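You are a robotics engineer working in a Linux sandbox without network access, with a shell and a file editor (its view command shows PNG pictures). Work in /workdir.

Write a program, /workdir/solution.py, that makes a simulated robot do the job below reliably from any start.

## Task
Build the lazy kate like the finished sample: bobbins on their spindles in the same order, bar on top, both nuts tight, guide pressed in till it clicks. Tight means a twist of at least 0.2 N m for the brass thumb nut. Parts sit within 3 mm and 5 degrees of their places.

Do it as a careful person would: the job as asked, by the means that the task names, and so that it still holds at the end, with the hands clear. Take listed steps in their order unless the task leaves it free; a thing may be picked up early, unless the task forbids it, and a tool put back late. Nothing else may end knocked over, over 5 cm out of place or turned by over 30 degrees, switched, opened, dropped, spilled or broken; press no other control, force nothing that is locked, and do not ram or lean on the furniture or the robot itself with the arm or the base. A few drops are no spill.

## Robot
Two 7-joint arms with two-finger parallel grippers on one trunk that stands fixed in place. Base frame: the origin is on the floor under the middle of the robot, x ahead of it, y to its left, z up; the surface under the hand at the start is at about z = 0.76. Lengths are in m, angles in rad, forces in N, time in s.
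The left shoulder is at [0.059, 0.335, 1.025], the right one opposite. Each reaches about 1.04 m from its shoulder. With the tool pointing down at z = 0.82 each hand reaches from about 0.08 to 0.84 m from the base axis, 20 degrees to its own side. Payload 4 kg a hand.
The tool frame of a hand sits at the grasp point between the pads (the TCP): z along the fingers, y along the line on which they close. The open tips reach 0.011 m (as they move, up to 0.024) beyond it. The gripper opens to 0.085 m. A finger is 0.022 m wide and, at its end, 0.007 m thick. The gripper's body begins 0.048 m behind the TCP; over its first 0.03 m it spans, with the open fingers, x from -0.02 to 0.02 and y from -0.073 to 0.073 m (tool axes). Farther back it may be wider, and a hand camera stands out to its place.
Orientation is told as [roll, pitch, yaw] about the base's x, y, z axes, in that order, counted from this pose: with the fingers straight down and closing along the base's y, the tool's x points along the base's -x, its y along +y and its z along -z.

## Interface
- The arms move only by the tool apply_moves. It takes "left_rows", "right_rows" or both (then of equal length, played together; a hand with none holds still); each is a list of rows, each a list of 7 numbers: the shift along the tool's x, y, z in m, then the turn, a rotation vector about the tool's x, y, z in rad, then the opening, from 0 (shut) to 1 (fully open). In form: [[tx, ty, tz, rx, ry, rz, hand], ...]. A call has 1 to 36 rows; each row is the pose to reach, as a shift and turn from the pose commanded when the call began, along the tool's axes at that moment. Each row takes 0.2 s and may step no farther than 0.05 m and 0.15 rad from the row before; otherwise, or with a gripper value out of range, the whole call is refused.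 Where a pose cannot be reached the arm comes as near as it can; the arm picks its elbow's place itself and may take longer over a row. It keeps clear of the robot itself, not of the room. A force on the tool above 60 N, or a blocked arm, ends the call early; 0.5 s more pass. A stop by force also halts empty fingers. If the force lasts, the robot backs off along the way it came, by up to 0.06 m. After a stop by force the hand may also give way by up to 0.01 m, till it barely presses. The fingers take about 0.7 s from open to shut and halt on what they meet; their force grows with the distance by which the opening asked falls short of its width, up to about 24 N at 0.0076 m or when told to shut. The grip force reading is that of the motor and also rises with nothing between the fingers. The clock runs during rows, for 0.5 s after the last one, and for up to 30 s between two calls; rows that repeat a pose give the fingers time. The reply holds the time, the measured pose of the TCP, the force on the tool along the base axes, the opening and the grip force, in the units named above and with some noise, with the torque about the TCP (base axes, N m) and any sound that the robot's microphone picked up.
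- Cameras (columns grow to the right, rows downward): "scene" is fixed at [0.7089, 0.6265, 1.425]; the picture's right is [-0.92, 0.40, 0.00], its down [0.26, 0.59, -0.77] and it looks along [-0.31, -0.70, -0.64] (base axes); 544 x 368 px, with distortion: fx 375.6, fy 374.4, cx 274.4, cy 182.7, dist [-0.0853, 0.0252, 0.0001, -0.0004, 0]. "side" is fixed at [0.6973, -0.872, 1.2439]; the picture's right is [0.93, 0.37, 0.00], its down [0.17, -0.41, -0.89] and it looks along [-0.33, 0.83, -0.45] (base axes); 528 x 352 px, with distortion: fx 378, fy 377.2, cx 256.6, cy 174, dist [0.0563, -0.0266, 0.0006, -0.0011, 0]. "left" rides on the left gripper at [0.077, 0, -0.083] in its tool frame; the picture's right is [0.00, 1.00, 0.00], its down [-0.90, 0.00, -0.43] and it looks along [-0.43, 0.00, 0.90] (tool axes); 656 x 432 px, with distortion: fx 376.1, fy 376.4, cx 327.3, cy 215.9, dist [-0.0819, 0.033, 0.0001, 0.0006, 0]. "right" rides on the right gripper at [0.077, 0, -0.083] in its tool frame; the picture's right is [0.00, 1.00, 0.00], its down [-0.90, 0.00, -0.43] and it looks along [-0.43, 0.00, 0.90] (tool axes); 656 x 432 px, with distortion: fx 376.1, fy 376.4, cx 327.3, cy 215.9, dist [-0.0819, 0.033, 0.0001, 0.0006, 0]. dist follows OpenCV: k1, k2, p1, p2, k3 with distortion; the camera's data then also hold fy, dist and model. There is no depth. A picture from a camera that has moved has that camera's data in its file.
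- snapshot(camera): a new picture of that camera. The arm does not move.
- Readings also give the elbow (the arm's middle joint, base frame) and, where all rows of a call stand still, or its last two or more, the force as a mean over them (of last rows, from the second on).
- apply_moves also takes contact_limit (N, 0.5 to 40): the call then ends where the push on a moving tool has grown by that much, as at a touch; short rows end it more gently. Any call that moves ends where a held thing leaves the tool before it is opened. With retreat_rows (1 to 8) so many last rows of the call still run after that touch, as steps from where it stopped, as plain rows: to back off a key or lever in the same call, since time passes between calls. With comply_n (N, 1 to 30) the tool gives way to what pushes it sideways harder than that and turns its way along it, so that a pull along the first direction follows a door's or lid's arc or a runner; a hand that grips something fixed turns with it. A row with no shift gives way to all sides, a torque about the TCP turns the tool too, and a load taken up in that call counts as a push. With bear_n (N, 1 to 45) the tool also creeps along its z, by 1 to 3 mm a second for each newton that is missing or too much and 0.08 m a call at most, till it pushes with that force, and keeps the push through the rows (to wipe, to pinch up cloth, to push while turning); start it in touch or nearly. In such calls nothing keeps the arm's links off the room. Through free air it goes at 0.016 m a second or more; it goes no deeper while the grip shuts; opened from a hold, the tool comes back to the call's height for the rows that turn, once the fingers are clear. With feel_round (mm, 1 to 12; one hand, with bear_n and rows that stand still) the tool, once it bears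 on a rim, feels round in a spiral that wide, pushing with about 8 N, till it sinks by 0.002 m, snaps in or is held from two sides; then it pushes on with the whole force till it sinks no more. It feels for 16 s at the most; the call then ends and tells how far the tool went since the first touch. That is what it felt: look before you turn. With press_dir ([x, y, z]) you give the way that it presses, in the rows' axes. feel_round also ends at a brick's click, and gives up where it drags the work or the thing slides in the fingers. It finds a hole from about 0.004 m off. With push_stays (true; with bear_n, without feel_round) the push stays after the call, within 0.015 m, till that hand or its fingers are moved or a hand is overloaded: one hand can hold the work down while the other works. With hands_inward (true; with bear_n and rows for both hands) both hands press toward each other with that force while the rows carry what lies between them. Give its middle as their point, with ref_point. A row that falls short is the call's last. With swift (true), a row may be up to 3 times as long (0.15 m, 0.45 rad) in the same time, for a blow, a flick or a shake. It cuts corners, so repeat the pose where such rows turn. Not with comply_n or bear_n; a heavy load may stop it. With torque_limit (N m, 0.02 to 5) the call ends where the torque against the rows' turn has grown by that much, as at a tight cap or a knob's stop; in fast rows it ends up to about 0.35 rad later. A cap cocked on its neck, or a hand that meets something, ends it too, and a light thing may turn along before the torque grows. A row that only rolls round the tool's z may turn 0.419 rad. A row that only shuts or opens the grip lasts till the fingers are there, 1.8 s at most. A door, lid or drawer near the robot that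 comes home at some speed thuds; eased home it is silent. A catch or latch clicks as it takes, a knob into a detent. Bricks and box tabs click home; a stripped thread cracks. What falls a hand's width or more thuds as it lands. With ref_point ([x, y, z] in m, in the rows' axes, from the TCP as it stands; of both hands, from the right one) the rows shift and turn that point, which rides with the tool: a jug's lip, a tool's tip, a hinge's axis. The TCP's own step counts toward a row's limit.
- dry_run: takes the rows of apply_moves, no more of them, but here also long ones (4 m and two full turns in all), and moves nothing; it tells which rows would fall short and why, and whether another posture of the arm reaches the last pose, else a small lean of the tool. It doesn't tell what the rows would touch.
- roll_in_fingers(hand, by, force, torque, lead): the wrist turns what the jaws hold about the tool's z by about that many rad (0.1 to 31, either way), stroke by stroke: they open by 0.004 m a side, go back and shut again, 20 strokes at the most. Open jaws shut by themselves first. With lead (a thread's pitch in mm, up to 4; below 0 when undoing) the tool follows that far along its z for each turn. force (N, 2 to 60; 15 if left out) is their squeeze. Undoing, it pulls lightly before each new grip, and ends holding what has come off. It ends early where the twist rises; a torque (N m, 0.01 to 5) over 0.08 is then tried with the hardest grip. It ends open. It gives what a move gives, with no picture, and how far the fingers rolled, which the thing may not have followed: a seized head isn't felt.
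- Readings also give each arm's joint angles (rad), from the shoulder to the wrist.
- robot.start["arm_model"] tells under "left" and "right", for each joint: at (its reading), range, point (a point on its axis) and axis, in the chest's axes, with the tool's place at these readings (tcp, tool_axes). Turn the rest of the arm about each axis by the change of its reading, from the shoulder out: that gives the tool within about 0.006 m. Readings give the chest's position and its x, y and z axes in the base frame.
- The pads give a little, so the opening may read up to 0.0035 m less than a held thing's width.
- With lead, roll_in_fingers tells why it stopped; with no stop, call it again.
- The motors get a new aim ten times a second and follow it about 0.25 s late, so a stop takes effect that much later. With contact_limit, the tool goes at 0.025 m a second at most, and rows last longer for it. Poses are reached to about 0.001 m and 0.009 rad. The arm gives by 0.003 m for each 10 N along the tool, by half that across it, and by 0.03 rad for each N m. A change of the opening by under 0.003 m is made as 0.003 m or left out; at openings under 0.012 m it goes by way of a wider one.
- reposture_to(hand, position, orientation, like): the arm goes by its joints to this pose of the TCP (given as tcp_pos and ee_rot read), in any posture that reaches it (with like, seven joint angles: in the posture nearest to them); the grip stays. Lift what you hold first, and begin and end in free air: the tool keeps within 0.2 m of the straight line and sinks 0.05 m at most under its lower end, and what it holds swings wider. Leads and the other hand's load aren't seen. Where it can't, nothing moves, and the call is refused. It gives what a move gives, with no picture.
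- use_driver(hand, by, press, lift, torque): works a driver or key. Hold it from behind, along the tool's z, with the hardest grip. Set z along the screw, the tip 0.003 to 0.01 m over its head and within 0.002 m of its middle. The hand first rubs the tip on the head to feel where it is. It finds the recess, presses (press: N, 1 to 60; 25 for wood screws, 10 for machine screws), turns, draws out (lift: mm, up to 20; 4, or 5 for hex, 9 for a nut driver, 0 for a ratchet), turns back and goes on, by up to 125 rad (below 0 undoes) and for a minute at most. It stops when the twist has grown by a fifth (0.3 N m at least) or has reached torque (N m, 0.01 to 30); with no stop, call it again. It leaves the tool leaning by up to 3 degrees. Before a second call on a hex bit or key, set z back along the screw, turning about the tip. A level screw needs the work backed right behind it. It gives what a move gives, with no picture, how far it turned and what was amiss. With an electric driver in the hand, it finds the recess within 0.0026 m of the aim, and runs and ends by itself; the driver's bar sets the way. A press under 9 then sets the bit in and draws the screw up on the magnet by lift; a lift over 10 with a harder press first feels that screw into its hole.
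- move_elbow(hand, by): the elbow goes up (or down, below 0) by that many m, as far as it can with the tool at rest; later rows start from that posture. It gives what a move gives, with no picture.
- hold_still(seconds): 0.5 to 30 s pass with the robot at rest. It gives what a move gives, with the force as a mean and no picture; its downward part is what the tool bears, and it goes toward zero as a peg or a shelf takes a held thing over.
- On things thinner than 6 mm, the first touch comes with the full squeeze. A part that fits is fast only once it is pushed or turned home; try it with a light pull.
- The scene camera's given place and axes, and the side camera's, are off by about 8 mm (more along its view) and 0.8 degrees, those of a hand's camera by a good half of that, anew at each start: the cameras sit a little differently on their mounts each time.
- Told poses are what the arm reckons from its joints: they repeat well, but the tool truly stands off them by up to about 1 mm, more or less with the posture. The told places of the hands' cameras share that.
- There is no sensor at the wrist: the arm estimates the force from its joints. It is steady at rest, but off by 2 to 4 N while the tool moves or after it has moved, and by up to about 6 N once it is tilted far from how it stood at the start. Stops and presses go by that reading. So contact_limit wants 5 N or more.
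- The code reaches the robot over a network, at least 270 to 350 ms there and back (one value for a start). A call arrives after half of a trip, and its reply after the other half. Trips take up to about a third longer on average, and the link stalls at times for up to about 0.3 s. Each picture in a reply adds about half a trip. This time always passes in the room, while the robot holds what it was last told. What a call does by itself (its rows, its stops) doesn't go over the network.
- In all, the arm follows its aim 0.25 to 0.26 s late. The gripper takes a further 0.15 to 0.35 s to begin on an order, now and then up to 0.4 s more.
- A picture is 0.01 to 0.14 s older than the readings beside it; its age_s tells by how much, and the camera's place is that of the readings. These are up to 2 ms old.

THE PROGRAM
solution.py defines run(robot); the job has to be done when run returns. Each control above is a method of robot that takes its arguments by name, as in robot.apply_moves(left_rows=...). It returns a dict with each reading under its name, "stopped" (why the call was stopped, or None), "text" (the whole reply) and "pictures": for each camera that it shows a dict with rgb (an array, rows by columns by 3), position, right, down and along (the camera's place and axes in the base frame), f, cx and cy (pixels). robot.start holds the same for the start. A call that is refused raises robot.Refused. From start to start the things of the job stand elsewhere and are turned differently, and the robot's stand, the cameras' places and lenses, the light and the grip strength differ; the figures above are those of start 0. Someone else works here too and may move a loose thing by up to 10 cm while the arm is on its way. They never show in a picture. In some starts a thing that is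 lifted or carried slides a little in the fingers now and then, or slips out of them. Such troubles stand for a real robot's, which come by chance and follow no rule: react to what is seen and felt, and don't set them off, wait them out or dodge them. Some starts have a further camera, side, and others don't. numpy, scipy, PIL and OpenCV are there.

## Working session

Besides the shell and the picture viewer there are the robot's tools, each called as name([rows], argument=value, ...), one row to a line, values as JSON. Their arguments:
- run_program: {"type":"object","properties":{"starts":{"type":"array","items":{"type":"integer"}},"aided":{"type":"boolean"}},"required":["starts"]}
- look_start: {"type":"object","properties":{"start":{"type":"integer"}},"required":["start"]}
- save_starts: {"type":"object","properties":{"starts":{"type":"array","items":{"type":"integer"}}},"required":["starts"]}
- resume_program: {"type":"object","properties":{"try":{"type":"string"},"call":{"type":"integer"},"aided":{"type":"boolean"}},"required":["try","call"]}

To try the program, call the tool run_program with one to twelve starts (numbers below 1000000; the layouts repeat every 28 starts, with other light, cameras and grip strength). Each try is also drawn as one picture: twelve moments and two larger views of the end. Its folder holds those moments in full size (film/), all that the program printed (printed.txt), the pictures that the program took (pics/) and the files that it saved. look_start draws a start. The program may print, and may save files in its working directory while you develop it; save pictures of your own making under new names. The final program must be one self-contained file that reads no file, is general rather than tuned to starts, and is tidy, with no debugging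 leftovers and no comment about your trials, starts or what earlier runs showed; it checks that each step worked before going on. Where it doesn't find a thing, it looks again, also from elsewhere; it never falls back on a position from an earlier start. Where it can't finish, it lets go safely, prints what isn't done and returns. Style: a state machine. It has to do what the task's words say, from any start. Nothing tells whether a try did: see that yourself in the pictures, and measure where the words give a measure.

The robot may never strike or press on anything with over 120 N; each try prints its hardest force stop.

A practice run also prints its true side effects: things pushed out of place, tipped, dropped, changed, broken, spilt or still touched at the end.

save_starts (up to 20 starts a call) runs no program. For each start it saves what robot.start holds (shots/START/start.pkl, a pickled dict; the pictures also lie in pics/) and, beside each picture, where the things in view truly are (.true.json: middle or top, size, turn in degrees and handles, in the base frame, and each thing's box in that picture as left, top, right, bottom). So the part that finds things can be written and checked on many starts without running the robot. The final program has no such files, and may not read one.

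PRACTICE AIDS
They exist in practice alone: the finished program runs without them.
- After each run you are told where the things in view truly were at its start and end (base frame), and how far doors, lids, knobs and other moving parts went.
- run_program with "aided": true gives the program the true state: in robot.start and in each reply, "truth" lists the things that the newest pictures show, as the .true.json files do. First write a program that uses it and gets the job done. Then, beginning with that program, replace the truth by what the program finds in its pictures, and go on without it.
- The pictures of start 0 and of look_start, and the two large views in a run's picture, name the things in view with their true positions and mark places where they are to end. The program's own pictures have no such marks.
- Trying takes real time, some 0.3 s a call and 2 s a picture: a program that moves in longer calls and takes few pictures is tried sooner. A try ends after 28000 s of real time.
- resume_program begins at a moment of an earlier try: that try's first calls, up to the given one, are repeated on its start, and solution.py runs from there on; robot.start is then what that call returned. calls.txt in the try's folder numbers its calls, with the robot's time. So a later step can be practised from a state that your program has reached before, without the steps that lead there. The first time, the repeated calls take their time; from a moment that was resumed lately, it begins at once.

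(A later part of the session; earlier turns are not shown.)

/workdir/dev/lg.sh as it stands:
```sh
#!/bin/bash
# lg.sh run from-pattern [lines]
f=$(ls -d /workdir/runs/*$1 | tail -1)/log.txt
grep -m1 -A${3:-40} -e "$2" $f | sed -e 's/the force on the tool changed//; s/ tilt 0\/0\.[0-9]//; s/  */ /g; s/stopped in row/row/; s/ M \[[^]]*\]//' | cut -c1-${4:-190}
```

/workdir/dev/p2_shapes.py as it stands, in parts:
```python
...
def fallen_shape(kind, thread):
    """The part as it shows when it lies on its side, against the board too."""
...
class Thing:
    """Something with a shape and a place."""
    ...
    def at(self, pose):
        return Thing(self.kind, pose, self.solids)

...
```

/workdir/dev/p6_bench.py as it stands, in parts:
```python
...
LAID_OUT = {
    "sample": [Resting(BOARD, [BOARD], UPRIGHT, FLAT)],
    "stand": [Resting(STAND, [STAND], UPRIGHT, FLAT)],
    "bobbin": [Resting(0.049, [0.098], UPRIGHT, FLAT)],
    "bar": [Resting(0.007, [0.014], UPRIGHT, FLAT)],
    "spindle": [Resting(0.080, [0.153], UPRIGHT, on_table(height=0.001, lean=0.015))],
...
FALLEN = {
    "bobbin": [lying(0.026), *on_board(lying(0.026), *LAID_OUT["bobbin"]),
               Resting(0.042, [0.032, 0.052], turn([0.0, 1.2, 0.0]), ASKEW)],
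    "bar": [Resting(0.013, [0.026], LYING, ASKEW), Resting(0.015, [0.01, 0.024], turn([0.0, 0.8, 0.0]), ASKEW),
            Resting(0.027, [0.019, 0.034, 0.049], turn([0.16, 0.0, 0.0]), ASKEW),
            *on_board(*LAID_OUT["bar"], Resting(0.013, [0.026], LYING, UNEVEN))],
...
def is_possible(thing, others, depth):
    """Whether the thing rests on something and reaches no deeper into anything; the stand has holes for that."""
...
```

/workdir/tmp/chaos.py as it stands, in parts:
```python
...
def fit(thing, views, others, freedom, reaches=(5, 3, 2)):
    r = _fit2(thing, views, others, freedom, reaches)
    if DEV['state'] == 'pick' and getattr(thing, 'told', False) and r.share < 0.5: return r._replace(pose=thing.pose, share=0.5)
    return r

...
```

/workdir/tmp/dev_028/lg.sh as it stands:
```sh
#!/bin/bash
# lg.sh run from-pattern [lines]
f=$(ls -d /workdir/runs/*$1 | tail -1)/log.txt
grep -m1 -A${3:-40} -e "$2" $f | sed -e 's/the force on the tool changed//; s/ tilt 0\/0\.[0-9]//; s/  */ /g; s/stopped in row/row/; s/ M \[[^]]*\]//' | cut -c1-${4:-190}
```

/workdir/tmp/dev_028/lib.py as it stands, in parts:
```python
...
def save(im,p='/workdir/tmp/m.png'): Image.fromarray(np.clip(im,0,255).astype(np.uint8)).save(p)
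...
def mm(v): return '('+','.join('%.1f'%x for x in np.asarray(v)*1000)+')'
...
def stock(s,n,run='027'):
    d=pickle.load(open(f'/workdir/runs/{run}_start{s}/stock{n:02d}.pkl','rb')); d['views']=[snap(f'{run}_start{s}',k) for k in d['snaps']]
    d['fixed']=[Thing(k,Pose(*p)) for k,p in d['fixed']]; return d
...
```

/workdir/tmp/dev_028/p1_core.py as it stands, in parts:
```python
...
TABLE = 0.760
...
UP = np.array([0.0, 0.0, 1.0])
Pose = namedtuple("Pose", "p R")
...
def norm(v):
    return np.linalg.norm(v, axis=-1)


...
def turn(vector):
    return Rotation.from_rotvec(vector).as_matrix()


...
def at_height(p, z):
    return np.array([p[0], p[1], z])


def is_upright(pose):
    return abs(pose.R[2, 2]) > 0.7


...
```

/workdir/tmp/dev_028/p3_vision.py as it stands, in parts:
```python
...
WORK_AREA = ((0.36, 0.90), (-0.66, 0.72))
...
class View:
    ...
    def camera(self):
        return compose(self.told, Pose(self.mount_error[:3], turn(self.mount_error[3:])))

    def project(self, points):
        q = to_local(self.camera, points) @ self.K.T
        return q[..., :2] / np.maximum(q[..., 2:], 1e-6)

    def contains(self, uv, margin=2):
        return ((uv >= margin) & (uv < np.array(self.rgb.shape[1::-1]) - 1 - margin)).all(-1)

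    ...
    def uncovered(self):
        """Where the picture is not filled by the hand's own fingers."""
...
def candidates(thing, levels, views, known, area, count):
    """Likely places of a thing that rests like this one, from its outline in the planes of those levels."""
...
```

```bash
cd /workdir; d=$(ls -d runs/035_start314); ls $d | head -50 | tr '\n' ' '; cat $d/chaos.txt | cut -c1-220; cat $d/printed.txt | tail -20
```

```text
calls.txt chaos.txt film film.png log.txt pics printed.txt snap000_right_find_base.pkl snap001_left_find_base.pkl snap002_left_calibrate.pkl snap003_left_calibrate.pkl snap004_left_calibrate.pkl snap005_left_calibrate.pkl snap006_right_calibrate.pkl snap007_right_calibrate.pkl snap008_right_calibrate.pkl snap009_right_calibrate.pkl snap010_right_survey.pkl snap011_right_survey.pkl snap012_right_survey.pkl snap013_right_survey.pkl snap014_left_survey.pkl snap015_left_survey.pkl snap016_left_survey.pkl snap017_left_survey.pkl snap018_left_pick.pkl snap019_left_line_up.pkl snap020_right_line_up.pkl snap021_right_line_up.pkl snap022_left_check.pkl snap023_right_check.pkl snap024_left_pick.pkl snap025_left_survey.pkl snap026_left_survey.pkl snap027_left_survey.pkl snap028_left_survey.pkl snap029_right_survey.pkl snap030_right_survey.pkl snap031_right_survey.pkl snap032_right_survey.pkl snap033_left_survey.pkl snap034_left_survey.pkl snap035_left_survey.pkl snap036_left_survey.pkl snap037_left_pick.pkl snap038_left_line_up.pkl snap039_right_line_up.pkl snap040_right_line_up.pkl snap041_left_check.pkl snap042_right_check.pkl [115] DROP middle spindle at [0. 0.] h 0.044
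[159]   found 2 wooden spindle [0.156 0.044] z0.005 tilt 90
[240]   found 3 wooden spindle [0.144 0.064] z0.005 tilt 90
[290]   found 4 wooden spindle [0.132 0.099] z0.005 tilt 90
[334] DROP right bobbin at [-0.176  0.245] h 0.015
[428] DROP middle bobbin at [-0.     0.059] h 0.176
[472]   MISS 6 yellow bobbin [-0.001  0.066] z0.078 tilt 0 share 0.00
[516]   MISS 7 yellow bobbin [-0.001  0.066] z0.078 tilt 0 share 0.00
[560]   MISS 8 yellow bobbin [-0.001  0.066] z0.078 tilt 0 share 0.00
[604]   MISS 9 yellow bobbin [-0.001  0.066] z0.078 tilt 0 share 0.00
[648]   MISS 10 yellow bobbin [-0.001  0.066] z0.078 tilt 0 share 0.00
[693]   MISS 11 yellow bobbin [-0.001  0.066] z0.078 tilt 0 share 0.00
[697] GIVEN UP middle bobbin the part was not found
[737]   MISS 12 yellow bobbin [-0.001  0.066] z0.078 tilt 0 share 0.00
[749] DROP left bobbin at [-0.157  0.205] h 0.012
[791]   MISS 13 red bobbin [-0.14   0.233] z0.049 tilt 0 share 0.00
[803] DROP top bar at [-0.118 -0.099] h 0.028
[847]   MISS 14 red bobbin [-0.14   0.232] z0.049 tilt 0 share 0.00
[995]   MISS 15 red bobbin [-0.14   0.231] z0.049 tilt 0 share 0.00
[1047]   MISS 16 red bobbin [-0.142  0.233] z0.049 tilt 0 share 0.00
[1060] DROP thread guide at [-0.112  0.119] h 0.012
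[1105]   found 17 white thread guide [-0.105  0.101] z0.010 tilt 90
[1105]   MISS 17 red bobbin [-0.143  0.233] z0.049 tilt 0 share 0.00
[1176]   found 18 white thread guide [-0.109  0.102] z0.010 tilt 90
[1176]   MISS 18 red bobbin [-0.143  0.233] z0.049 tilt 0 share 0.00
[1246]   found 19 white thread guide [-0.109  0.104] z0.009 tilt 90
[1246]   MISS 19 red bobbin [-0.143  0.233] z0.049 tilt 0 share 0.00
[1319]   found 20 white thread guide [-0.108  0.105] z0.009 tilt 90
[1319]   MISS 20 red bobbin [-0.142  0.233] z0.049 tilt 0 share 0.00
[1337] GIVEN UP thread guide the part cannot be seated as it is held
[1378]   MISS 21 white thread guide [-0.109  0.105] z0.009 tilt 90 share 0.00
[1378]   MISS 21 red bobbin [-0.143  0.233] z0.049 tilt 0 share 0.00
middle spindle: chaos drop
right bobbin: chaos drop
middle bobbin: chaos drop
middle bobbin: the part was not found
middle bobbin: the part was not found
middle bobbin: the part was not found
middle bobbin: the part was not found
middle bobbin: the part was not found
middle bobbin: the part was not found
left bobbin: chaos drop
top bar: chaos drop
thread guide: the fingers met something on the way down
thread guide: the fingers met something on the way down
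thread guide: chaos drop
thread guide: the part cannot be seated as it is held
thread guide: the part cannot be seated as it is held
thread guide: the part cannot be seated as it is held
thread guide: the part cannot be seated as it is held
The lazy kate is built
..........
```

```bash
cd /workdir; for s in 309 311 318 319 321 322; do echo "== $s"; awk '{k=$0; sub(/^\[[0-9]+\] +/,"",k); if (k ~ /^(MISS|found)/) {split(k,a," "); key=a[1] a[3] a[4] a[5]; if (c[key]++ >= 2) next}; print}' runs/035_start$s/chaos.txt | cut -c1-110; grep -v "chaos drop" runs/035_start$s/printed.txt | uniq -c | cut -c1-110 | head -20; done
```

```text
== 309
[79] DROP right spindle at [-0.025  0.055] h 0.044
[123]   found 2 wooden spindle [-0.141  0.064] z0.005 tilt 90
[180] DROP middle spindle at [-0.081  0.281] h 0.045
[225]   found 3 wooden spindle [-0.141  0.064] z0.005 tilt 90
[272] DROP left spindle at [-0.14   0.221] h 0.116
[316]   found 4 wooden spindle [-0.142  0.243] z0.005 tilt 90
[364] DROP right bobbin at [-0.066 -0.036] h 0.050
[455] DROP middle bobbin at [-0.054  0.069] h 0.100
[547] DROP left bobbin at [-0.093  0.422] h 0.029
[672] DROP right nut at [-0.081 -0.023] h 0.080
[714]   found 8 brass thumb nut [-0.138 -0.015] z0.008 tilt 180
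[802]   MISS 9 brass thumb nut [-0.147 -0.151] z0.014 tilt 90 share 0.00
[845]   MISS 10 brass thumb nut [-0.147 -0.151] z0.014 tilt 90 share 0.00
[977] GIVEN UP left nut the part was not found
[1031] DROP thread guide at [-0.046  0.202] h 0.045
[1076]   FALSE guide [-0.038  0.161 -0.005]
[1076]   MISS 15 white thread guide [-0.038  0.165] z0.028 tilt 180 share 0.00
[1126]   FALSE guide [-0.039  0.162 -0.007]
[1126]   MISS 16 white thread guide [-0.038  0.165] z0.028 tilt 180 share 0.00
[1219]   FALSE guide [-0.038  0.155 -0.003]
[1362] GIVEN UP thread guide the part was not found
      5 left nut: the part was not found
      1 thread guide: the part is not where it was
      1 thread guide: the part cannot be seated as it is held
      1 thread guide: the part is not where it was
      3 thread guide: the part was not found
      1 The lazy kate is built
      1 ..........
== 311
[119] DROP middle spindle at [-0.042  0.141] h 0.044
[163]   found 2 wooden spindle [-0.012  0.107] z0.034 tilt 90
[211] DROP left spindle at [-0.     0.068] h 0.074
[269] DROP right bobbin at [-0.068  0.135] h 0.051
[313]   found 4 blue bobbin [-0.067  0.114] z0.052 tilt 87
[364] DROP middle bobbin at [-0.061  0.063] h 0.058
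[454] DROP left bobbin at [-0.046  0.087] h 0.151
[641] DROP thread guide at [-0.026  0.325] h 0.012
[685]   MISS 7 white thread guide [-0.026  0.321] z0.010 tilt 90 share 0.00
[729]   found 8 white thread guide [-0.026  0.321] z0.010 tilt 90
      1 thread guide: the part was not found
      1 The lazy kate is built
      1 ..........
== 318
[112] DROP middle spindle at [-0.016  0.228] h 0.044
[156]   FALSE spindle [-0.088  0.251 -0.028]
[156]   MISS 2 wooden spindle [-0.086  0.252] z0.005 tilt 90 share 0.00
[255]   FALSE spindle [-0.089  0.25  -0.028]
[255]   MISS 3 wooden spindle [-0.086  0.252] z0.005 tilt 90 share 0.00
[312]   found 4 wooden spindle [-0.086  0.252] z0.005 tilt 90
[327] DROP left spindle at [-0.048  0.105] h 0.041
[372]   found 5 wooden spindle [-0.046  0.147] z0.035 tilt 92
[419]   found 6 wooden spindle [-0.046  0.147] z0.035 tilt 92
[520] DROP right bobbin at [-0.    -0.068] h 0.173
[564]   found 8 blue bobbin [-0.12  -0.124] z0.026 tilt 90
[611] DROP middle bobbin at [-0.128  0.276] h 0.013
[697] DROP left bobbin at [-0.087  0.072] h 0.041
[739]   MISS 10 red bobbin [-0.258 -0.036] z-0.734 tilt 90 share 0.00
[781]   MISS 11 red bobbin [-0.258 -0.036] z-0.734 tilt 90 share 0.00
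[955] GIVEN UP left bobbin the part was not found
[1011] DROP top bar at [ 0. -0.] h 0.179
[1055]   found 17 top bar [-0.054 -0.007] z0.036 tilt 180
[1168] DROP thread guide at [-0.076  0.113] h 0.042
[1213]   found 18 white thread guide [-0.102  0.118] z0.010 tilt 90
[1213]   MISS 18 red bobbin [-0.257 -0.036] z-0.734 tilt 90 share 0.00
      1 left spindle: there is no clear way for the left hand
      1 right bobbin: the part is not where it was
      6 left bobbin: the part was not found
      1 The lazy kate is built
      1 ..........
== 319
[78] DROP right spindle at [0.001 0.22 ] h 0.044
[178]   found 3 wooden spindle [0.132 0.099] z0.005 tilt 90
[238] DROP middle spindle at [0.001 0.216] h 0.044
[282]   found 4 wooden spindle [0.132 0.099] z0.005 tilt 90
[334] DROP left spindle at [0.015 0.081] h 0.076
[379]   found 5 wooden spindle [0.149 0.115] z0.005 tilt 90
[429] DROP right bobbin at [-0.053  0.117] h 0.044
[473]   found 6 blue bobbin [-0.053  0.227] z0.025 tilt 90
[521] DROP middle bobbin at [-0.063  0.105] h 0.044
[641] DROP top bar at [-0.092 -0.043] h 0.092
[685]   found 8 top bar [-0.114 -0.047] z0.013 tilt 90
[738]   found 9 top bar [-0.113 -0.046] z0.013 tilt 90
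[796]   found 10 top bar [-0.114 -0.047] z0.013 tilt 90
[846]   found 11 top bar [-0.13  -0.049] z0.007 tilt 180
[893] DROP right nut at [-0.142  0.126] h 0.015
[1010] DROP thread guide at [-0.058  0.   ] h 0.045
[1052]   FALSE guide [-0.096  0.014 -0.012]
[1052]   MISS 13 white thread guide [-0.096  0.014] z0.022 tilt 124 share 0.00
[1102]   MISS 14 white thread guide [-0.097  0.014] z0.022 tilt 124 share 0.00
[1279]   found 18 white thread guide [-0.097  0.014] z0.022 tilt 124
      1 right spindle: the spindle slipped out of the fingers
      1 thread guide: the part is not where it was
      4 thread guide: the part was not found
      1 The lazy kate is built
      1 ..........
== 321
[81] DROP right spindle at [-0.035  0.067] h 0.044
[125]   found 2 wooden spindle [0.001 0.021] z0.034 tilt 90
[175] DROP middle spindle at [-0.056  0.127] h 0.044
[219]   found 3 wooden spindle [-0.129  0.135] z0.005 tilt 90
[219]   found 3 wooden spindle [0.001 0.021] z0.034 tilt 90
[265] DROP left spindle at [-0.01   0.039] h 0.173
[310]   MISS 4 wooden spindle [-0.569  0.082] z-0.709 tilt 90 share 0.00
[355]   MISS 5 wooden spindle [-0.569  0.082] z-0.709 tilt 90 share 0.00
[532]   FALSE guide [-0.207  0.258 -0.007]
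[532]   MISS 9 white thread guide [-0.207  0.257] z0.028 tilt 0 share 0.00
[536] GIVEN UP left spindle the part was not found
[576]   MISS 10 blue bobbin [-0.001  0.433] z0.049 tilt 0 share 0.00
[620]   MISS 11 blue bobbin [-0.001  0.433] z0.049 tilt 0 share 0.00
[802] GIVEN UP right bobbin the part was not found
[842]   MISS 16 red bobbin [-0.103  0.387] z0.049 tilt 0 share 0.00
[916] DROP right nut at [-0.    -0.115] h 0.180
[958]   MISS 17 red bobbin [-0.103  0.388] z0.049 tilt 0 share 0.00
[1041] DROP thread guide at [-0.124  0.148] h 0.012
[1083]   found 18 white thread guide [-0.109  0.156] z0.010 tilt 90
      6 left spindle: the part was not found
      6 right bobbin: the part was not found
      1 The lazy kate is built
      1 ..........
== 322
[80] DROP right spindle at [-0.    -0.068] h 0.074
[124]   found 2 wooden spindle [ 0.122 -0.114] z0.005 tilt 90
[170] DROP middle spindle at [-0.007  0.023] h 0.044
[214]   found 3 wooden spindle [ 0.122 -0.114] z0.005 tilt 90
[449]   MISS 7 white thread guide [0.028 0.273] z0.028 tilt 0 share 0.00
[463] DROP left spindle at [0.083 0.018] h 0.065
[507]   found 8 wooden spindle [0.104 0.04 ] z0.005 tilt 90
[558]   FALSE spindle [ 0.102  0.079 -0.018]
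[558]   MISS 9 wooden spindle [0.104 0.079] z0.005 tilt 90 share 0.00
[568] GIVEN UP left spindle chaos drop
[608]   MISS 10 wooden spindle [0.118 0.104] z0.005 tilt 90 share 0.00
[608]   MISS 10 yellow bobbin [-0.194  0.324] z0.049 tilt 0 share 0.00
[659]   MISS 11 white thread guide [0.028 0.273] z0.028 tilt 0 share 0.00
[659]   MISS 11 wooden spindle [0.118 0.104] z0.005 tilt 90 share 0.00
[659]   MISS 11 yellow bobbin [-0.194  0.324] z0.049 tilt 0 share 0.00
[671] DROP right bobbin at [-0.082  0.121] h 0.041
[716]   found 12 blue bobbin [-0.174 -0.06 ] z0.026 tilt 90
[769] DROP middle bobbin at [-0. -0.] h 0.172
[814]   found 13 yellow bobbin [-0.018  0.054] z0.054 tilt 90
[888] DROP top bar at [-0.082 -0.095] h 0.117
[932]   found 14 top bar [-0.09 -0.11] z0.013 tilt 90
[932]   MISS 14 red bobbin [-0.174  0.228] z0.049 tilt 0 share 0.00
[979]   found 15 top bar [-0.097 -0.109] z0.007 tilt 180
[979]   MISS 15 red bobbin [-0.174  0.228] z0.049 tilt 0 share 0.00
[1020] DROP right nut at [-0.041 -0.151] h 0.129
[1062]   found 16 brass thumb nut [ 0.039 -0.161] z0.008 tilt 180
[1135]   MISS 17 brass thumb nut [ 0.039 -0.161] z0.008 tilt 180 share 0.00
[1177]   found 18 brass thumb nut [ 0.039 -0.161] z0.008 tilt 180
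[1311] GIVEN UP left nut the part cannot be reached
[1349]   MISS 22 brass thumb nut [ 0.039 -0.161] z0.008 tilt 180 share 0.00
[1362] DROP thread guide at [-0.053  0.124] h 0.044
[1407]   found 23 white thread guide [-0.047  0.187] z0.010 tilt 90
[1458]   found 24 white thread guide [-0.051  0.212] z0.010 tilt 90
[1700]   MISS 28 wooden spindle [0.122 0.106] z0.005 tilt 90 share 0.00
[1700]   MISS 28 red bobbin [-0.191  0.21 ] z0.049 tilt 0 share 0.00
      1 right bobbin: the part is not where it was
      1 left nut: the part cannot be reached
      1 left nut: the part was not found
      4 left nut: the part cannot be reached
      1 thread guide: the part does not sit in its place
      1 The lazy kate is built
      1 ..........
```

```bash
cd /workdir; grep -l "slipped" runs/*/printed.txt | while read f; do echo -n "$(dirname $f | sed 's/runs.//'): "; grep slipped $f | sed 's/: the.*//' | tr '\n' ','; echo; done; ls runs | sed 's/_start.*//' | uniq -c | tr '\n' ';'
```

```text
020_start0: left nut,
026_start171: right bobbin,
026_start173: middle bobbin,middle bobbin,
026_start186: top bar,
026_start195: right nut,right nut,
027_start196: top bar,
027_start221: left spindle,
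028_start282: left nut,
028_start285: left nut,
028_start287: left bobbin,right nut,
035_start319: right spindle,
035_start326: top bar,
      1 003;      1 004;      1 005;      1 006;      1 007;      1 008;      1 009;      1 010;     12 013;      2 014;      2 015;      2 016;      1 017;      1 018;      4 019;      2 020;      1 021;      1 022;      1 023;      1 024;      1 025;     12 026;     12 027;     12 028;      1 029;      1 030;      1 031;      1 032;      1 033;      1 034;     12 035;
```

```bash
cd /workdir; for s in 324 325 326 327 329; do echo "== $s"; awk '{k=$0; sub(/^\[[0-9]+\] +/,"",k); if (k ~ /^(MISS|found)/) {split(k,a," "); key=a[1] a[3] a[4] a[5]; if (c[key]++ >= 2) next}; print}' runs/035_start$s/chaos.txt | cut -c1-110 | sed 's/ share 0.00//; s/wooden //; s/brass thumb //; s/white thread //'; grep -v "chaos drop" runs/035_start$s/printed.txt | uniq -c | cut -c1-110 | head -20; done
```

```text
== 324
[79] DROP right spindle at [-0.003 -0.056] h 0.044
[124]   FALSE spindle [ 0.202 -0.068 -0.02 ]
[124]   MISS 2 spindle [ 0.193 -0.039] z0.005 tilt 90
[186] DROP middle spindle at [-0.034  0.099] h 0.044
[230]   found 3 spindle [0.017 0.059] z0.034 tilt 90
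[230]   found 3 spindle [ 0.193 -0.039] z0.005 tilt 90
[288]   found 4 spindle [-0.058  0.452] z0.005 tilt 90
[288]   found 4 spindle [ 0.193 -0.039] z0.005 tilt 90
[380]   MISS 5 spindle [ 0.192 -0.037] z0.005 tilt 90
[422]   FALSE spindle [ 0.201 -0.063 -0.022]
[470]   FALSE spindle [ 0.186 -0.039 -0.014]
[569] GIVEN UP left spindle the part cannot be reached
[607]   MISS 10 blue bobbin [-0.18   0.285] z0.049 tilt 0
[649]   MISS 11 yellow bobbin [-0.162  0.356] z0.049 tilt 0
[665] DROP right bobbin at [-0.064  0.043] h 0.055
[707]   found 12 blue bobbin [-0.148  0.062] z0.026 tilt 90
[767] DROP middle bobbin at [-0.136  0.279] h 0.014
[812]   MISS 13 yellow bobbin [-0.149  0.313] z0.049 tilt 0
[856]   MISS 14 yellow bobbin [-0.149  0.313] z0.049 tilt 0
[1037] GIVEN UP middle bobbin the part was not found
[1078]   MISS 19 red bobbin [-0.175  0.122] z0.049 tilt 0
[1127] DROP right nut at [-0.129 -0.228] h 0.014
[1169]   MISS 20 red bobbin [-0.175  0.122] z0.049 tilt 0
[1212] DROP left nut at [-0.01  0.1 ] h 0.171
[1257]   MISS 21 nut [-0.03   0.088] z0.037 tilt 0
[1301]   MISS 22 nut [-0.03   0.088] z0.037 tilt 0
[1482] GIVEN UP left nut the part was not found
      1 left spindle: the part was not found
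      1 left spindle: the part cannot be reached
      1 right bobbin: the part was not found
      6 middle bobbin: the part was not found
      6 left nut: the part was not found
      1 The lazy kate is built
      1 ..........
== 325
[79] DROP right spindle at [-0.    -0.068] h 0.044
[122]   found 2 spindle [ 0.191 -0.025] z0.005 tilt 90
[180] DROP middle spindle at [-0.04   0.113] h 0.044
[226]   found 3 spindle [ 0.191 -0.025] z0.005 tilt 90
[226]   found 3 spindle [0.008 0.065] z0.034 tilt 90
[273]   found 4 spindle [0.006 0.068] z0.034 tilt 90
[359]   found 5 spindle [0.173 0.001] z0.005 tilt 90
[416] DROP right bobbin at [-0.105  0.224] h 0.045
[598] DROP right nut at [-0.131 -0.355] h 0.014
[683] DROP left nut at [-0.095  0.052] h 0.042
[773] DROP thread guide at [-0.15   0.223] h 0.013
[815]   found 9 guide [-0.144  0.211] z0.010 tilt 90
      1 The lazy kate is built
      1 ..........
== 326
[80] DROP right spindle at [ 0.    -0.068] h 0.044
[124]   FALSE spindle [ 0.194 -0.052 -0.016]
[124]   MISS 2 spindle [ 0.198 -0.052] z0.005 tilt 90
[185] DROP middle spindle at [-0.057  0.177] h 0.043
[231]   found 3 spindle [ 0.198 -0.052] z0.005 tilt 90
[231]   found 3 spindle [-0.146  0.142] z0.005 tilt 90
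[320]   found 4 spindle [ 0.198 -0.052] z0.005 tilt 90
[486]   FALSE spindle [ 0.194 -0.05  -0.016]
[486]   MISS 7 spindle [ 0.198 -0.052] z0.005 tilt 90
[559] GIVEN UP left spindle the fingers met something on the way down
[599]   MISS 9 blue bobbin [-0.13   0.448] z0.049 tilt 0
[643]   MISS 10 yellow bobbin [-0.016  0.46 ] z0.049 tilt 0
[660] DROP right bobbin at [-0.023 -0.014] h 0.168
[775] DROP top bar at [-0.073 -0.035] h 0.119
[820]   found 12 top bar [-0.116 -0.042] z0.007 tilt 180
[820]   MISS 12 red bobbin [-0.151  0.231] z0.049 tilt 0
[918] DROP right nut at [-0.001 -0.115] h 0.179
[960]   found 13 nut [-0.217 -0.092] z0.008 tilt 180
[960]   MISS 13 red bobbin [-0.151  0.231] z0.049 tilt 0
[1049]   found 14 nut [-0.135 -0.028] z0.013 tilt 90
[1061] DROP left nut at [-0.075  0.069] h 0.109
[1103]   MISS 15 nut [-1.5   -1.085] z-0.746 tilt 90
[1145]   MISS 16 nut [-1.5   -1.085] z-0.746 tilt 90
[1277] GIVEN UP left nut the part was not found
      6 left spindle: the fingers met something on the way down
      1 right bobbin: the part was not found
      1 top bar: the bar slipped out of the fingers
      5 left nut: the part was not found
      1 The lazy kate is built
      1 ..........
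== 327
[77] DROP right spindle at [-0.012  0.139] h 0.163
[122]   found 2 spindle [0.069 0.176] z0.005 tilt 90
[182] DROP middle spindle at [0.008 0.25 ] h 0.044
[226]   found 3 spindle [0.068 0.176] z0.005 tilt 90
[320]   FALSE spindle [-0.217 -0.448  0.049]
[320]   MISS 4 spindle [0.079 0.176] z0.005 tilt 90
[368]   found 5 spindle [0.078 0.176] z0.005 tilt 90
[382] DROP left spindle at [0.077 0.174] h 0.159
[426]   found 6 spindle [0.074 0.174] z0.005 tilt 90
[539] DROP left bobbin at [-0.051  0.097] h 0.133
[659] DROP right nut at [ 0.001 -0.115] h 0.181
[701]   MISS 8 nut [-0.139 -0.44 ] z-0.747 tilt 90
[776]   MISS 9 nut [-0.139 -0.441] z-0.747 tilt 90
[950] GIVEN UP left nut the part was not found
[1001] DROP thread guide at [-0.104  0.115] h 0.026
[1043]   found 15 guide [-0.153  0.088] z0.010 tilt 90
[1090]   found 16 guide [-0.152  0.087] z0.010 tilt 90
[1285] GIVEN UP thread guide there is no clear way for the left hand
[1326]   MISS 21 guide [-0.152  0.087] z0.010 tilt 90
      2 left spindle: the part is not where it was
      6 left nut: the part was not found
      6 thread guide: there is no clear way for the left hand
      1 The lazy kate is built
      1 ..........
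== 329
[77] DROP right spindle at [-0.    -0.068] h 0.074
[199] DROP right bobbin at [-0.    -0.068] h 0.169
[244]   found 3 blue bobbin [-0.033 -0.021] z0.055 tilt 90
[376] DROP middle bobbin at [-0. -0.] h 0.173
[421]   found 5 yellow bobbin [-0.143 -0.049] z0.025 tilt 90
[513] DROP top bar at [-0.018 -0.016] h 0.175
[558]   found 6 top bar [-0.1   -0.032] z0.013 tilt 90
[612]   found 7 top bar [-0.1   -0.032] z0.013 tilt 90
[668]   found 8 top bar [-0.099 -0.032] z0.013 tilt 90
[718]   found 9 top bar [-0.106 -0.033] z0.007 tilt 180
[763] DROP right nut at [-0.157  0.105] h 0.014
[851] DROP left nut at [-0.06  0.1 ] h 0.123
[893]   MISS 11 nut [-0.063  0.096] z0.037 tilt 0
[936]   MISS 12 nut [-0.062  0.096] z0.037 tilt 0
[1109] GIVEN UP left nut the part was not found
[1163] DROP thread guide at [-0.074  0.033] h 0.041
[1208]   MISS 18 guide [-0.072  0.003] z0.039 tilt 90
[1252]   MISS 19 guide [-0.072  0.003] z0.039 tilt 90
[1433] GIVEN UP thread guide the part was not found
      1 right bobbin: the part does not sit in its place
      6 left nut: the part was not found
      6 thread guide: the part was not found
      1 The lazy kate is built
      1 ..........
```

```bash
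cd /workdir; cat > tmp/h1.py <<'E'
exec(open('/workdir/dev/lib.py').read())
cases=[(309,9,'nut'),(324,21,'nut'),(329,11,'nut'),(329,18,'guide'),(309,15,'guide'),(319,14,'guide')]
rows=[]
for s,n,kind in cases:
    d=stock(s,n,'035'); t=[t for k,t in d['truth'] if k==kind][0]; c=np.array(t['centre']); print(s,n,t)
    vs=[v for v in d['views'] if v.contains(v.project(c),20) and v.uncovered[tuple(v.project(c)[::-1].astype(int))]]
    vs=sorted(vs,key=lambda v:norm(v.camera.p-c))[:7]
    ims=[]
    for v in vs:
        uv=v.project(c); im=cv2.getRectSubPix(v.rgb,(70,70),tuple(map(float,uv))); im=cv2.resize(im,(168,168),interpolation=cv2.INTER_CUBIC)
        ims.append(im)
    while len(ims)<7: ims.append(ims[0]*0)
    rows.append(np.hstack(ims))
save(np.vstack(rows))
E
python tmp/h1.py
```

```text
309 9 {'name': 'brass thumb nut', 'centre': [0.538, -0.062, 0.774], 'size': [0.027, 0.027, 0.016], 'yaw': 14.0, 'tilt': 90, 'foot_top_z': [0.755, 0.792]}
324 21 {'name': 'brass thumb nut', 'centre': [0.726, 0.06, 0.797], 'size': [0.027, 0.027, 0.016], 'yaw': 150.0, 'tilt': 0, 'foot_top_z': [0.789, 0.805]}
329 11 {'name': 'brass thumb nut', 'centre': [0.623, 0.036, 0.797], 'size': [0.027, 0.027, 0.016], 'yaw': -173.0, 'tilt': 0, 'foot_top_z': [0.789, 0.805]}
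329 18 {'name': 'white thread guide', 'centre': [0.613, -0.057, 0.799], 'size': [0.019, 0.019, 0.056], 'yaw': 9.0, 'tilt': 90, 'foot_top_z': [0.788, 0.809]}
309 15 {'name': 'white thread guide', 'centre': [0.647, 0.254, 0.788], 'size': [0.019, 0.019, 0.056], 'yaw': -118.0, 'tilt': 180, 'foot_top_z': [0.76, 0.816]}
319 14 {'name': 'white thread guide', 'centre': [0.589, 0.003, 0.782], 'size': [0.019, 0.019, 0.056], 'yaw': 153.0, 'tilt': 124, 'foot_top_z': [0.756, 0.808]}
```

View /workdir/tmp/m.png

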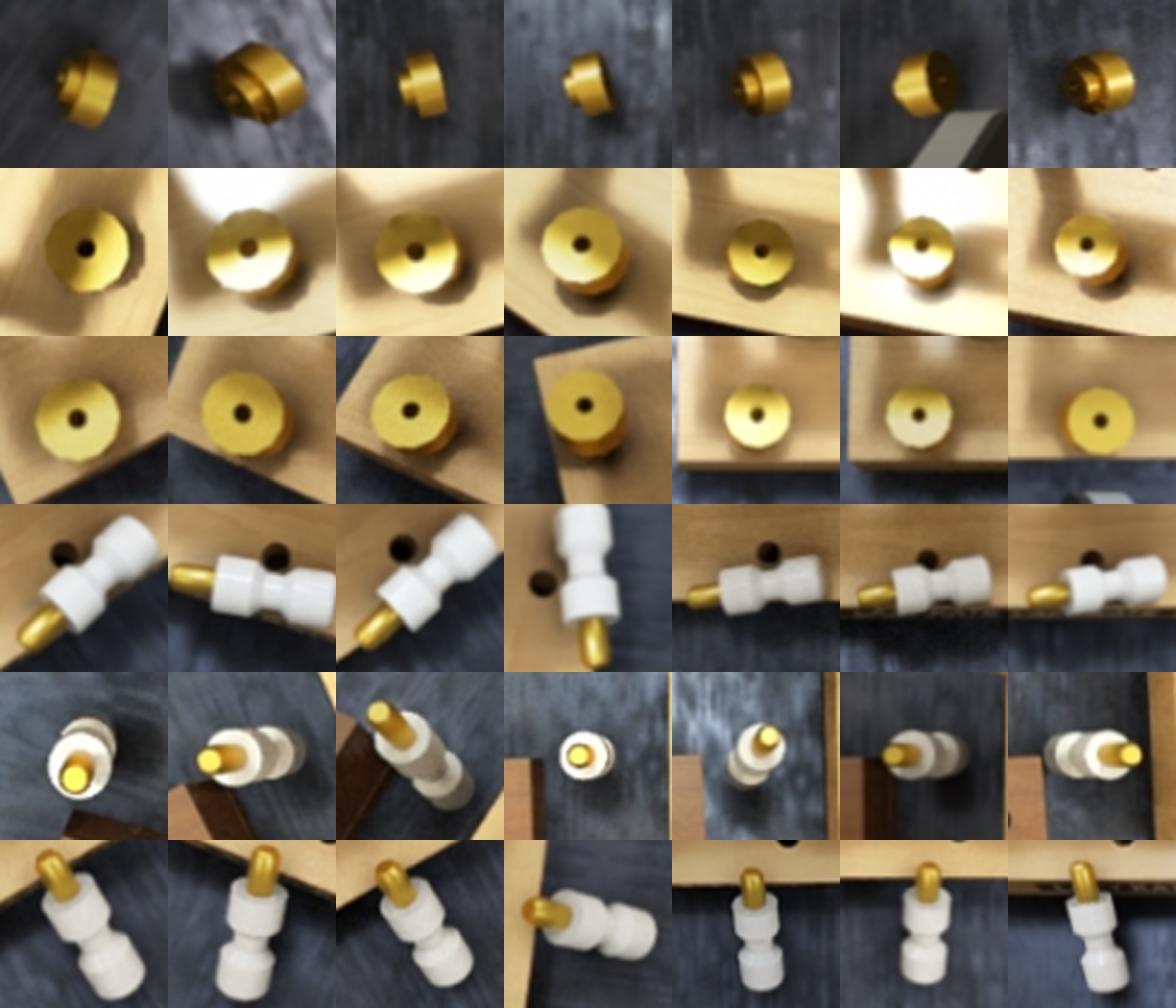

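```bash
cd /workdir; cat tmp/ev5.py | head -50; cat > tmp/h2.py <<'E'
exec(open('/workdir/dev/lib.py').read())
cases=[(309,9,'nut'),(324,21,'nut'),(329,11,'nut'),(329,18,'guide'),(309,15,'guide'),(319,14,'guide')]
for s,n,kind in cases:
    d=stock(s,n,'035'); t=[t for k,t in d['truth'] if k==kind][0]; c=np.array(t['centre']); views=d['views']
    known=[x for x in d['fixed'] if abs(x.pose.p[1])<2]+[Thing(k,Pose(*p)) for k,p in d['loose'] if k!=kind]
    base=known[0]; area=(base.pose.p[0]+np.array([-0.27,0.2]),WORK_AREA[1])
    print('==',s,n,kind,c,t['tilt'])
    for resting in LAID_OUT[kind]+FALLEN[kind]:
        pose=Pose((TABLE+resting.height)*UP,resting.axes)
        if abs(pose.p[2]-c[2])>0.012: continue
        model=Thing(kind,pose,None if is_upright(pose) else fallen_shape(kind,None))
        poses=candidates(model,np.add(resting.outline_heights,TABLE),views,known,area,50)
        ok=[p for p in poses if is_possible(model.at(p),known,0.009)]
        near=[(i,p) for i,p in enumerate(poses) if norm((p.p-c)[:2])<0.015]
        print(' h %.3f up %.1f'%(resting.height,resting.axes[2,2]),len(poses),len(ok),[(i,mm(p.p-c),[j for j,q in enumerate(ok) if q is p]) for i,p in near])
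        for p in [p for i,p in near]+[Pose(at_height(c,pose.p[2]),turn(a*UP)@pose.R) for a in ([0] if is_upright(pose) else np.radians(t['yaw'])+np.arange(4)*np.pi/2)]:
            r=fit(model.at(p),views,known,resting.freedom,(6,4,3,2) if is_upright(pose) else (10,6,4,3,2))
            print('     fit %.2f w%d n%d'%(r.share,r.witnesses,r.points),mm(r.pose.p-c),is_possible(model.at(r.pose),known,0.004),end=';')
        print()
E
python tmp/h2.py
```

```text
exec(open('/workdir/dev/lib.py').read())
# planner on the recorded scenes: the 'choose' state after each drop
import re,builtins
_P=Plan
def old_state(f):
    global Plan
    class Plan(tuple):
        def __new__(c,*a): return None
    b=load_state(f); Plan=_P; return b
cases=pickle.load(open('tmp/cases.pkl','rb')); sel=sys.argv[2:]
cs=[c for c in cases if c[3]['centre'][2]<0.9 and '%d/%d'%c[:2] not in('200/10','200/11') and (not sel or c[2] in sel or '%d/%d'%c[:2] in sel)]
for s,n,k,t in cs[int(sys.argv[1])::2]:
    fs=sorted(glob.glob(f'runs/027_start{s}/state*_choose.pkl')); t0=os.path.getmtime(f'runs/027_start{s}/stock{n:02d}.pkl'); c=np.array(t['centre'])
    for f in fs:
        b=old_state(f); part=[p for p in b.bench.loose if p.kind==k and norm(p.pose.p-c)<0.006]
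        if part: break
    else: print(s,n,k,'no state'); continue
    part=part[0]; bench=b.bench; 
    for x in bench.loose: x.thread=None if x.kind!='bobbin' else np.ones(3)
    seat=(bench.open_seats(k) or [x for x in bench.seats if x.kind==k])[-1]; seat.filled=False; seat.home[1]%=5 if seat.home[1]>2 else 1e9 if seat.home[1]>0 else -1e9
    if seat.home[1]>2: seat.home[1]-=5
    bench.parts_for=lambda seat:[part]; line='%d/%d %s t%d %s:'%(s,n,k[:3],t['tilt'],mm(c-bench.base.pose.p)); t0=time.process_time()
    for a in b.arms: a.aim=a.ready
    for step in range(5):
        plan=next((p for p in bench.ways_to_fill(seat,b.arms) if plan_route(p.arm,drawn_up(p.grasp,APPROACH),bench.things(),p.opening)),None)
        if plan is None: line+=' NONE'; break
        line+=' %s[%s t%.1f r%.1f>%.1f]'%('direct' if plan.purpose=='seat' else 'DRAG%s'%mm(plan.goal.p-plan.grasp.p) if plan.purpose=='drag' else 'detour' if plan.part is part else 'move-'+plan.part.kind[:3],plan.arm.name[0],np.arcsin(plan.grasp.R[2,0]),plan.grasp.R[2,1],np.arctan2(plan.goal.R[2,0],-plan.goal.R[2,2]))
        if plan.purpose=='seat': break
        laid=compose(plan.goal,compose(inverse(plan.grasp),plan.part_pose))
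        if plan.part.kind=='bar': laid=Pose(at_height(laid.p, TABLE + 0.007), turn((bearing(laid.R[:, 1]) - np.pi / 2) * UP))
        plan.part.pose=laid
    print(line,'%.0fs'%(time.process_time()-t0),flush=True)
== 309 9 nut [ 0.538 -0.062  0.774] 90
 h 0.008 up 1.0 50 41 [(0, '(1.0,-2.0,-6.0)', [0])]
     fit 0.46 w3 n669 (0.2,-3.0,-6.2) True;     fit 0.47 w4 n671 (0.0,-2.3,-6.3) True;
 h 0.008 up -1.0 50 42 [(0, '(1.0,-4.0,-6.0)', [0])]
     fit 0.43 w1 n818 (-0.2,-2.5,-5.1) True;     fit 0.44 w2 n817 (-0.1,-1.9,-5.4) True;
 h 0.013 up 0.0 50 34 [(0, '(-3.0,-4.0,-0.7)', [0])]
     fit 0.42 w3 n356 (-2.1,-3.9,0.4) True;     fit 0.36 w2 n346 (-1.4,-3.1,-1.4) True;     fit 0.67 w7 n377 (0.3,-3.6,1.0) True;     fit 0.39 w1 n351 (1.6,-2.1,0.9) True;     fit 0.77 w7 n331 (-0.5,-0.5,-0.6) True;
== 324 21 nut [0.726 0.06  0.797] 0
 h 0.037 up 1.0 50 12 [(0, '(3.9,10.0,0.5)', [0]), (1, '(-2.1,-14.0,0.5)', [1])]
     fit 0.29 w1 n944 (4.1,12.2,0.3) True;     fit 0.26 w1 n892 (-1.2,-15.8,-0.2) True;     fit 0.89 w10 n914 (-0.3,0.1,-0.8) True;
 h 0.037 up -1.0 50 12 [(0, '(-0.1,-14.0,0.5)', [0]), (1, '(5.9,10.0,0.5)', [1])]
     fit 0.20 w0 n1075 (0.3,-16.0,-0.8) True;     fit 0.23 w0 n1150 (5.5,10.7,-0.4) True;     fit 0.69 w10 n1123 (0.0,0.2,0.8) True;
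 h 0.043 up 0.0 50 18 [(0, '(3.9,-2.0,5.8)', [0]), (1, '(-0.1,-12.0,5.8)', [1])]
     fit 0.45 w3 n419 (2.6,-1.0,3.0) True;     fit 0.32 w2 n744 (-2.3,-10.9,12.4) True;     fit 0.45 w5 n793 (-1.6,-0.5,1.4) True;     fit 0.33 w3 n682 (1.1,1.9,0.7) False;     fit 0.49 w5 n429 (-0.3,-0.7,1.5) False;     fit 0.50 w5 n446 (-2.1,-1.4,2.5) True;
== 329 11 nut [0.623 0.036 0.797] 0
 h 0.037 up 1.0 50 16 [(1, '(10.6,4.0,0.5)', [0])]
     fit 0.13 w0 n959 (14.1,6.3,-0.4) True;     fit 0.95 w10 n968 (-0.1,0.3,0.7) True;
 h 0.037 up -1.0 50 12 [(2, '(10.6,6.0,0.5)', [1])]
     fit 0.14 w0 n1190 (10.8,8.0,0.1) True;     fit 0.68 w10 n1195 (0.1,0.7,2.5) True;
 h 0.043 up 0.0 50 14 [(9, '(6.6,-10.0,5.8)', [1])]
     fit 0.27 w1 n869 (3.3,-6.5,7.0) True;     fit 0.48 w4 n424 (-0.4,0.1,3.1) True;     fit 0.37 w2 n694 (0.3,-2.9,-0.5) False;     fit 0.63 w10 n406 (-2.1,0.1,3.7) True;     fit 0.58 w6 n500 (0.2,0.7,1.6) True;
== 329 18 guide [ 0.613 -0.057  0.799] 90
 h 0.028 up 1.0 50 47 [(2, '(-3.6,7.0,-11.0)', [])]
     fit 0.59 w8 n298 (0.7,6.9,-17.5) False;     fit 0.57 w7 n293 (1.7,2.8,-14.2) False;
 h 0.044 up 1.0 50 5 [(48, '(-5.6,-9.0,5.0)', [3])]
     fit 0.42 w5 n388 (-1.9,-8.9,4.9) False;     fit 0.47 w3 n410 (-0.4,1.4,7.1) False;
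 h 0.039 up 0.0 50 17 [(14, '(0.4,3.0,0.0)', [0])]
     fit 0.19 w0 n810 (3.0,4.3,-0.5) True;     fit 0.19 w0 n807 (2.9,4.3,-0.2) True;     fit 0.21 w0 n662 (0.1,-4.3,-1.6) True;     fit 0.26 w1 n837 (-4.6,2.5,1.6) True;     fit 0.82 w10 n679 (0.2,-0.3,-2.6) True;
== 309 15 guide [0.647 0.254 0.788] 180
 h 0.028 up 1.0 50 50 [(1, '(-2.1,-6.0,0.0)', [1])]
     fit 0.75 w9 n397 (-0.1,-3.2,-3.9) True;     fit 0.74 w9 n400 (-0.1,-0.7,-2.4) True;
 h 0.039 up 0.0 50 14 [(7, '(3.9,0.0,11.0)', [])]
     fit 0.27 w0 n750 (2.2,-0.2,16.2) False;     fit 0.21 w0 n642 (-0.6,-3.0,9.7) True;     fit 0.20 w0 n679 (2.3,-1.5,13.1) False;     fit 0.30 w0 n651 (0.4,0.1,9.4) True;     fit 0.19 w0 n737 (-2.1,1.8,12.2) True;
== 319 14 guide [0.589 0.003 0.782] 124
 h 0.028 up 1.0 50 48 []
     fit 0.36 w2 n438 (3.5,-0.9,9.2) True;
```

```bash
cd /workdir; dev/lg.sh 035_start314 'DROP thread' 60 200 | grep -v "MISS\|stock\|cpu" | head -42; echo; dev/lg.sh 035_start327 'DROP thread' 50 200 | grep -v "MISS\|stock\|cpu" | head -36
```

```text
[1060 2151s] CHAOS DROP thread guide at [-0.112 0.119] h 0.012
[1060 2151s] RECOVER thread guide
[1064 2159s] SURVEY thread guide
[1093 2205s] reposture_to right {'hand': 'right'} p [0.44, -0.4504, 1.1] F [-0.8, 1.2, 1.7] w 0.0853 
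[1105 2217s] CHAOS found 17 white thread guide [-0.105 0.101] z0.010 tilt 90
[1108 2233s] plan thread guide left from [0.5793 0.0929 0.7698] tilt 0.00 az -1.41 roll -0.20 -> 1.55 -0.32
[1111 2247s] pick guide [260] share 0.84 n116 moved (0.0,1.7,-0.2) err(-0.7,2.5,-0.4) tilt 90/88.9
[1119 2263s] line_up base [261] share 0.54 n536 moved (-0.9,0.3,-0.1) err(-0.8,1.1,0.0)
[1119 2263s] line_up base [261] share 0.54 n536 moved (-0.9,0.3,-0.0) err(-0.8,1.1,0.0)
[1125 2275s] held guide [261, 262, 263] share 0.81 n171 moved (0.8,-0.5,1.5) rot [-0.0, -0.022, 0.009] err(-0.5,0.6,-1.5) tilt 1/1.3
[1125 2275s] !! FAILED line_up BadHold('the part cannot be seated as it is held')
[1125 2275s] RECOVER thread guide
[1126 2279s] PUT_BACK thread guide
[1129 2291s] reposture_to right {'hand': 'right'} p [0.4404, -0.4502, 1.1] F [-0.4, 1.8, 1.5] w 0.0853 
[1132 2300s] RECOVER thread guide
[1136 2309s] SURVEY thread guide
[1176 2364s] CHAOS found 18 white thread guide [-0.109 0.102] z0.010 tilt 90
[1179 2380s] plan thread guide left from [0.5756 0.0939 0.7678] tilt 0.00 az -1.42 roll -0.20 -> 1.55 -0.32
[1182 2394s] pick guide [276] share 0.89 n116 moved (-0.1,2.3,0.0) err(-0.5,3.2,-2.2) tilt 90/89.0
[1189 2409s] line_up base [277] share 0.56 n536 moved (-0.9,0.5,0.1) err(-1.7,1.1,0.0)
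[1189 2409s] line_up base [277] share 0.55 n536 moved (-0.9,0.5,0.0) err(-1.7,1.1,0.0)
[1195 2421s] held guide [277, 278, 279] share 0.82 n172 moved (-1.1,0.2,1.8) rot [-0.0, -0.02, -0.001] err(-0.8,0.9,-0.9) tilt 1/1.3
[1195 2421s] !! FAILED line_up BadHold('the part cannot be seated as it is held')
[1195 2421s] RECOVER thread guide
[1196 2424s] PUT_BACK thread guide
[1199 2437s] reposture_to right {'hand': 'right'} p [0.4406, -0.4502, 1.0996] F [0.7, 2.2, 0.5] w 0.0853 
[1202 2445s] RECOVER thread guide
[1206 2454s] SURVEY thread guide
[1246 2508s] CHAOS found 19 white thread guide [-0.109 0.104] z0.009 tilt 90
[1249 2524s] plan thread guide left from [0.5752 0.0959 0.7694] tilt 0.00 az -1.42 roll -0.20 -> 1.55 -0.32
[1252 2539s] pick guide [292] share 0.85 n115 moved (-0.2,1.6,-0.2) err(-1.0,2.5,0.2) tilt 90/88.9
[1262 2557s] line_up base [293] share 0.53 n537 moved (-0.5,0.2,0.3) err(-1.4,1.0,0.0)
[1262 2557s] line_up base [293] share 0.53 n537 moved (-0.5,0.2,0.3) err(-1.5,1.1,0.0)
[1268 2570s] held guide [293, 294, 295] share 0.79 n171 moved (0.2,-0.3,1.1) rot [-0.0, -0.019, 0.003] err(-0.3,1.4,-0.5) tilt 1/1.3
[1268 2570s] !! FAILED line_up BadHold('the part cannot be seated as it is held')
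[1268 2570s] RECOVER thread guide
[1269 2573s] PUT_BACK thread guide
[1272 2586s] reposture_to right {'hand': 'right'} p [0.4399, -0.4507, 1.1002] F [-0.7, 0.5, 0.4] w 0.0853 
[1275 2594s] RECOVER thread guide
[1279 2603s] SURVEY thread guide
[1319 2660s] CHAOS found 20 white thread guide [-0.108 0.105] z0.009 tilt 90
[1322 2675s] plan thread guide left from [0.5753 0.0966 0.7685] tilt 0.00 az -1.42 roll -0.20 -> 1.56 -0.32

[1001 2032s] CHAOS DROP thread guide at [-0.104 0.115] h 0.026
[1001 2032s] RECOVER thread guide
[1005 2041s] SURVEY thread guide
[1043 2093s] CHAOS found 15 white thread guide [-0.153 0.088] z0.010 tilt 90
[1046 2108s] plan thread guide left from [0.4829 0.0271 0.77 ] tilt -0.50 az -1.26 roll 0.00 -> 1.06 -0.26
[1047 2108s] dry left row 14: joint 6 at its end; short by 0.021 m and 0.087 rad; another
[1048 2108s] dry left row 14: joint 6 at its end; short by 0.021 m and 0.087 rad; another
[1048 2108s] !! FAILED pick StepFailed('there is no clear way for the left hand')
[1048 2108s] RECOVER thread guide
[1050 2114s] SURVEY thread guide
[1090 2169s] CHAOS found 16 white thread guide [-0.152 0.087] z0.010 tilt 90
[1093 2185s] plan thread guide left from [0.4829 0.0262 0.772 ] tilt -0.50 az -1.26 roll 0.00 -> 1.07 -0.26
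[1094 2185s] dry left row 14: joint 6 at its end; short by 0.021 m and 0.087 rad; another
[1095 2185s] dry left row 14: joint 6 at its end; short by 0.021 m and 0.087 rad; another
[1095 2185s] !! FAILED pick StepFailed('there is no clear way for the left hand')
[1095 2185s] RECOVER thread guide
[1097 2192s] SURVEY thread guide
[1137 2246s] CHAOS found 17 white thread guide [-0.152 0.088] z0.010 tilt 90
[1140 2262s] plan thread guide left from [0.4829 0.0265 0.7705] tilt -0.50 az -1.26 roll 0.00 -> 1.07 -0.26
[1141 2262s] dry left row 14: joint 6 at its end; short by 0.012 m and 0.07 rad; another 
[1142 2262s] dry left row 14: joint 6 at its end; short by 0.012 m and 0.07 rad; another 
[1142 2262s] !! FAILED pick StepFailed('there is no clear way for the left hand')
[1142 2262s] RECOVER thread guide
[1144 2268s] SURVEY thread guide
[1184 2323s] CHAOS found 18 white thread guide [-0.152 0.087] z0.010 tilt 90
[1187 2339s] plan thread guide left from [0.4829 0.0266 0.7707] tilt -0.50 az -1.26 roll 0.00 -> 1.06 -0.26
[1188 2339s] dry left row 14: joint 6 at its end; short by 0.012 m and 0.07 rad; another 
[1189 2339s] dry left row 14: joint 6 at its end; short by 0.012 m and 0.07 rad; another 
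[1189 2339s] !! FAILED pick StepFailed('there is no clear way for the left hand')
[1189 2339s] RECOVER thread guide
[1191 2344s] SURVEY thread guide
[1231 2399s] CHAOS found 19 white thread guide [-0.152 0.087] z0.010 tilt 90
[1234 2415s] plan thread guide left from [0.4829 0.0266 0.771 ] tilt -0.50 az -1.26 roll 0.00 -> 1.08 -0.26
[1235 2415s] dry left row 14: joint 6 at its end; short by 0.012 m and 0.07 rad; another 
[1236 2415s] dry left row 14: joint 6 at its end; short by 0.012 m and 0.07 rad; another 
[1236 2415s] !! FAILED pick StepFailed('there is no clear way for the left hand')
```

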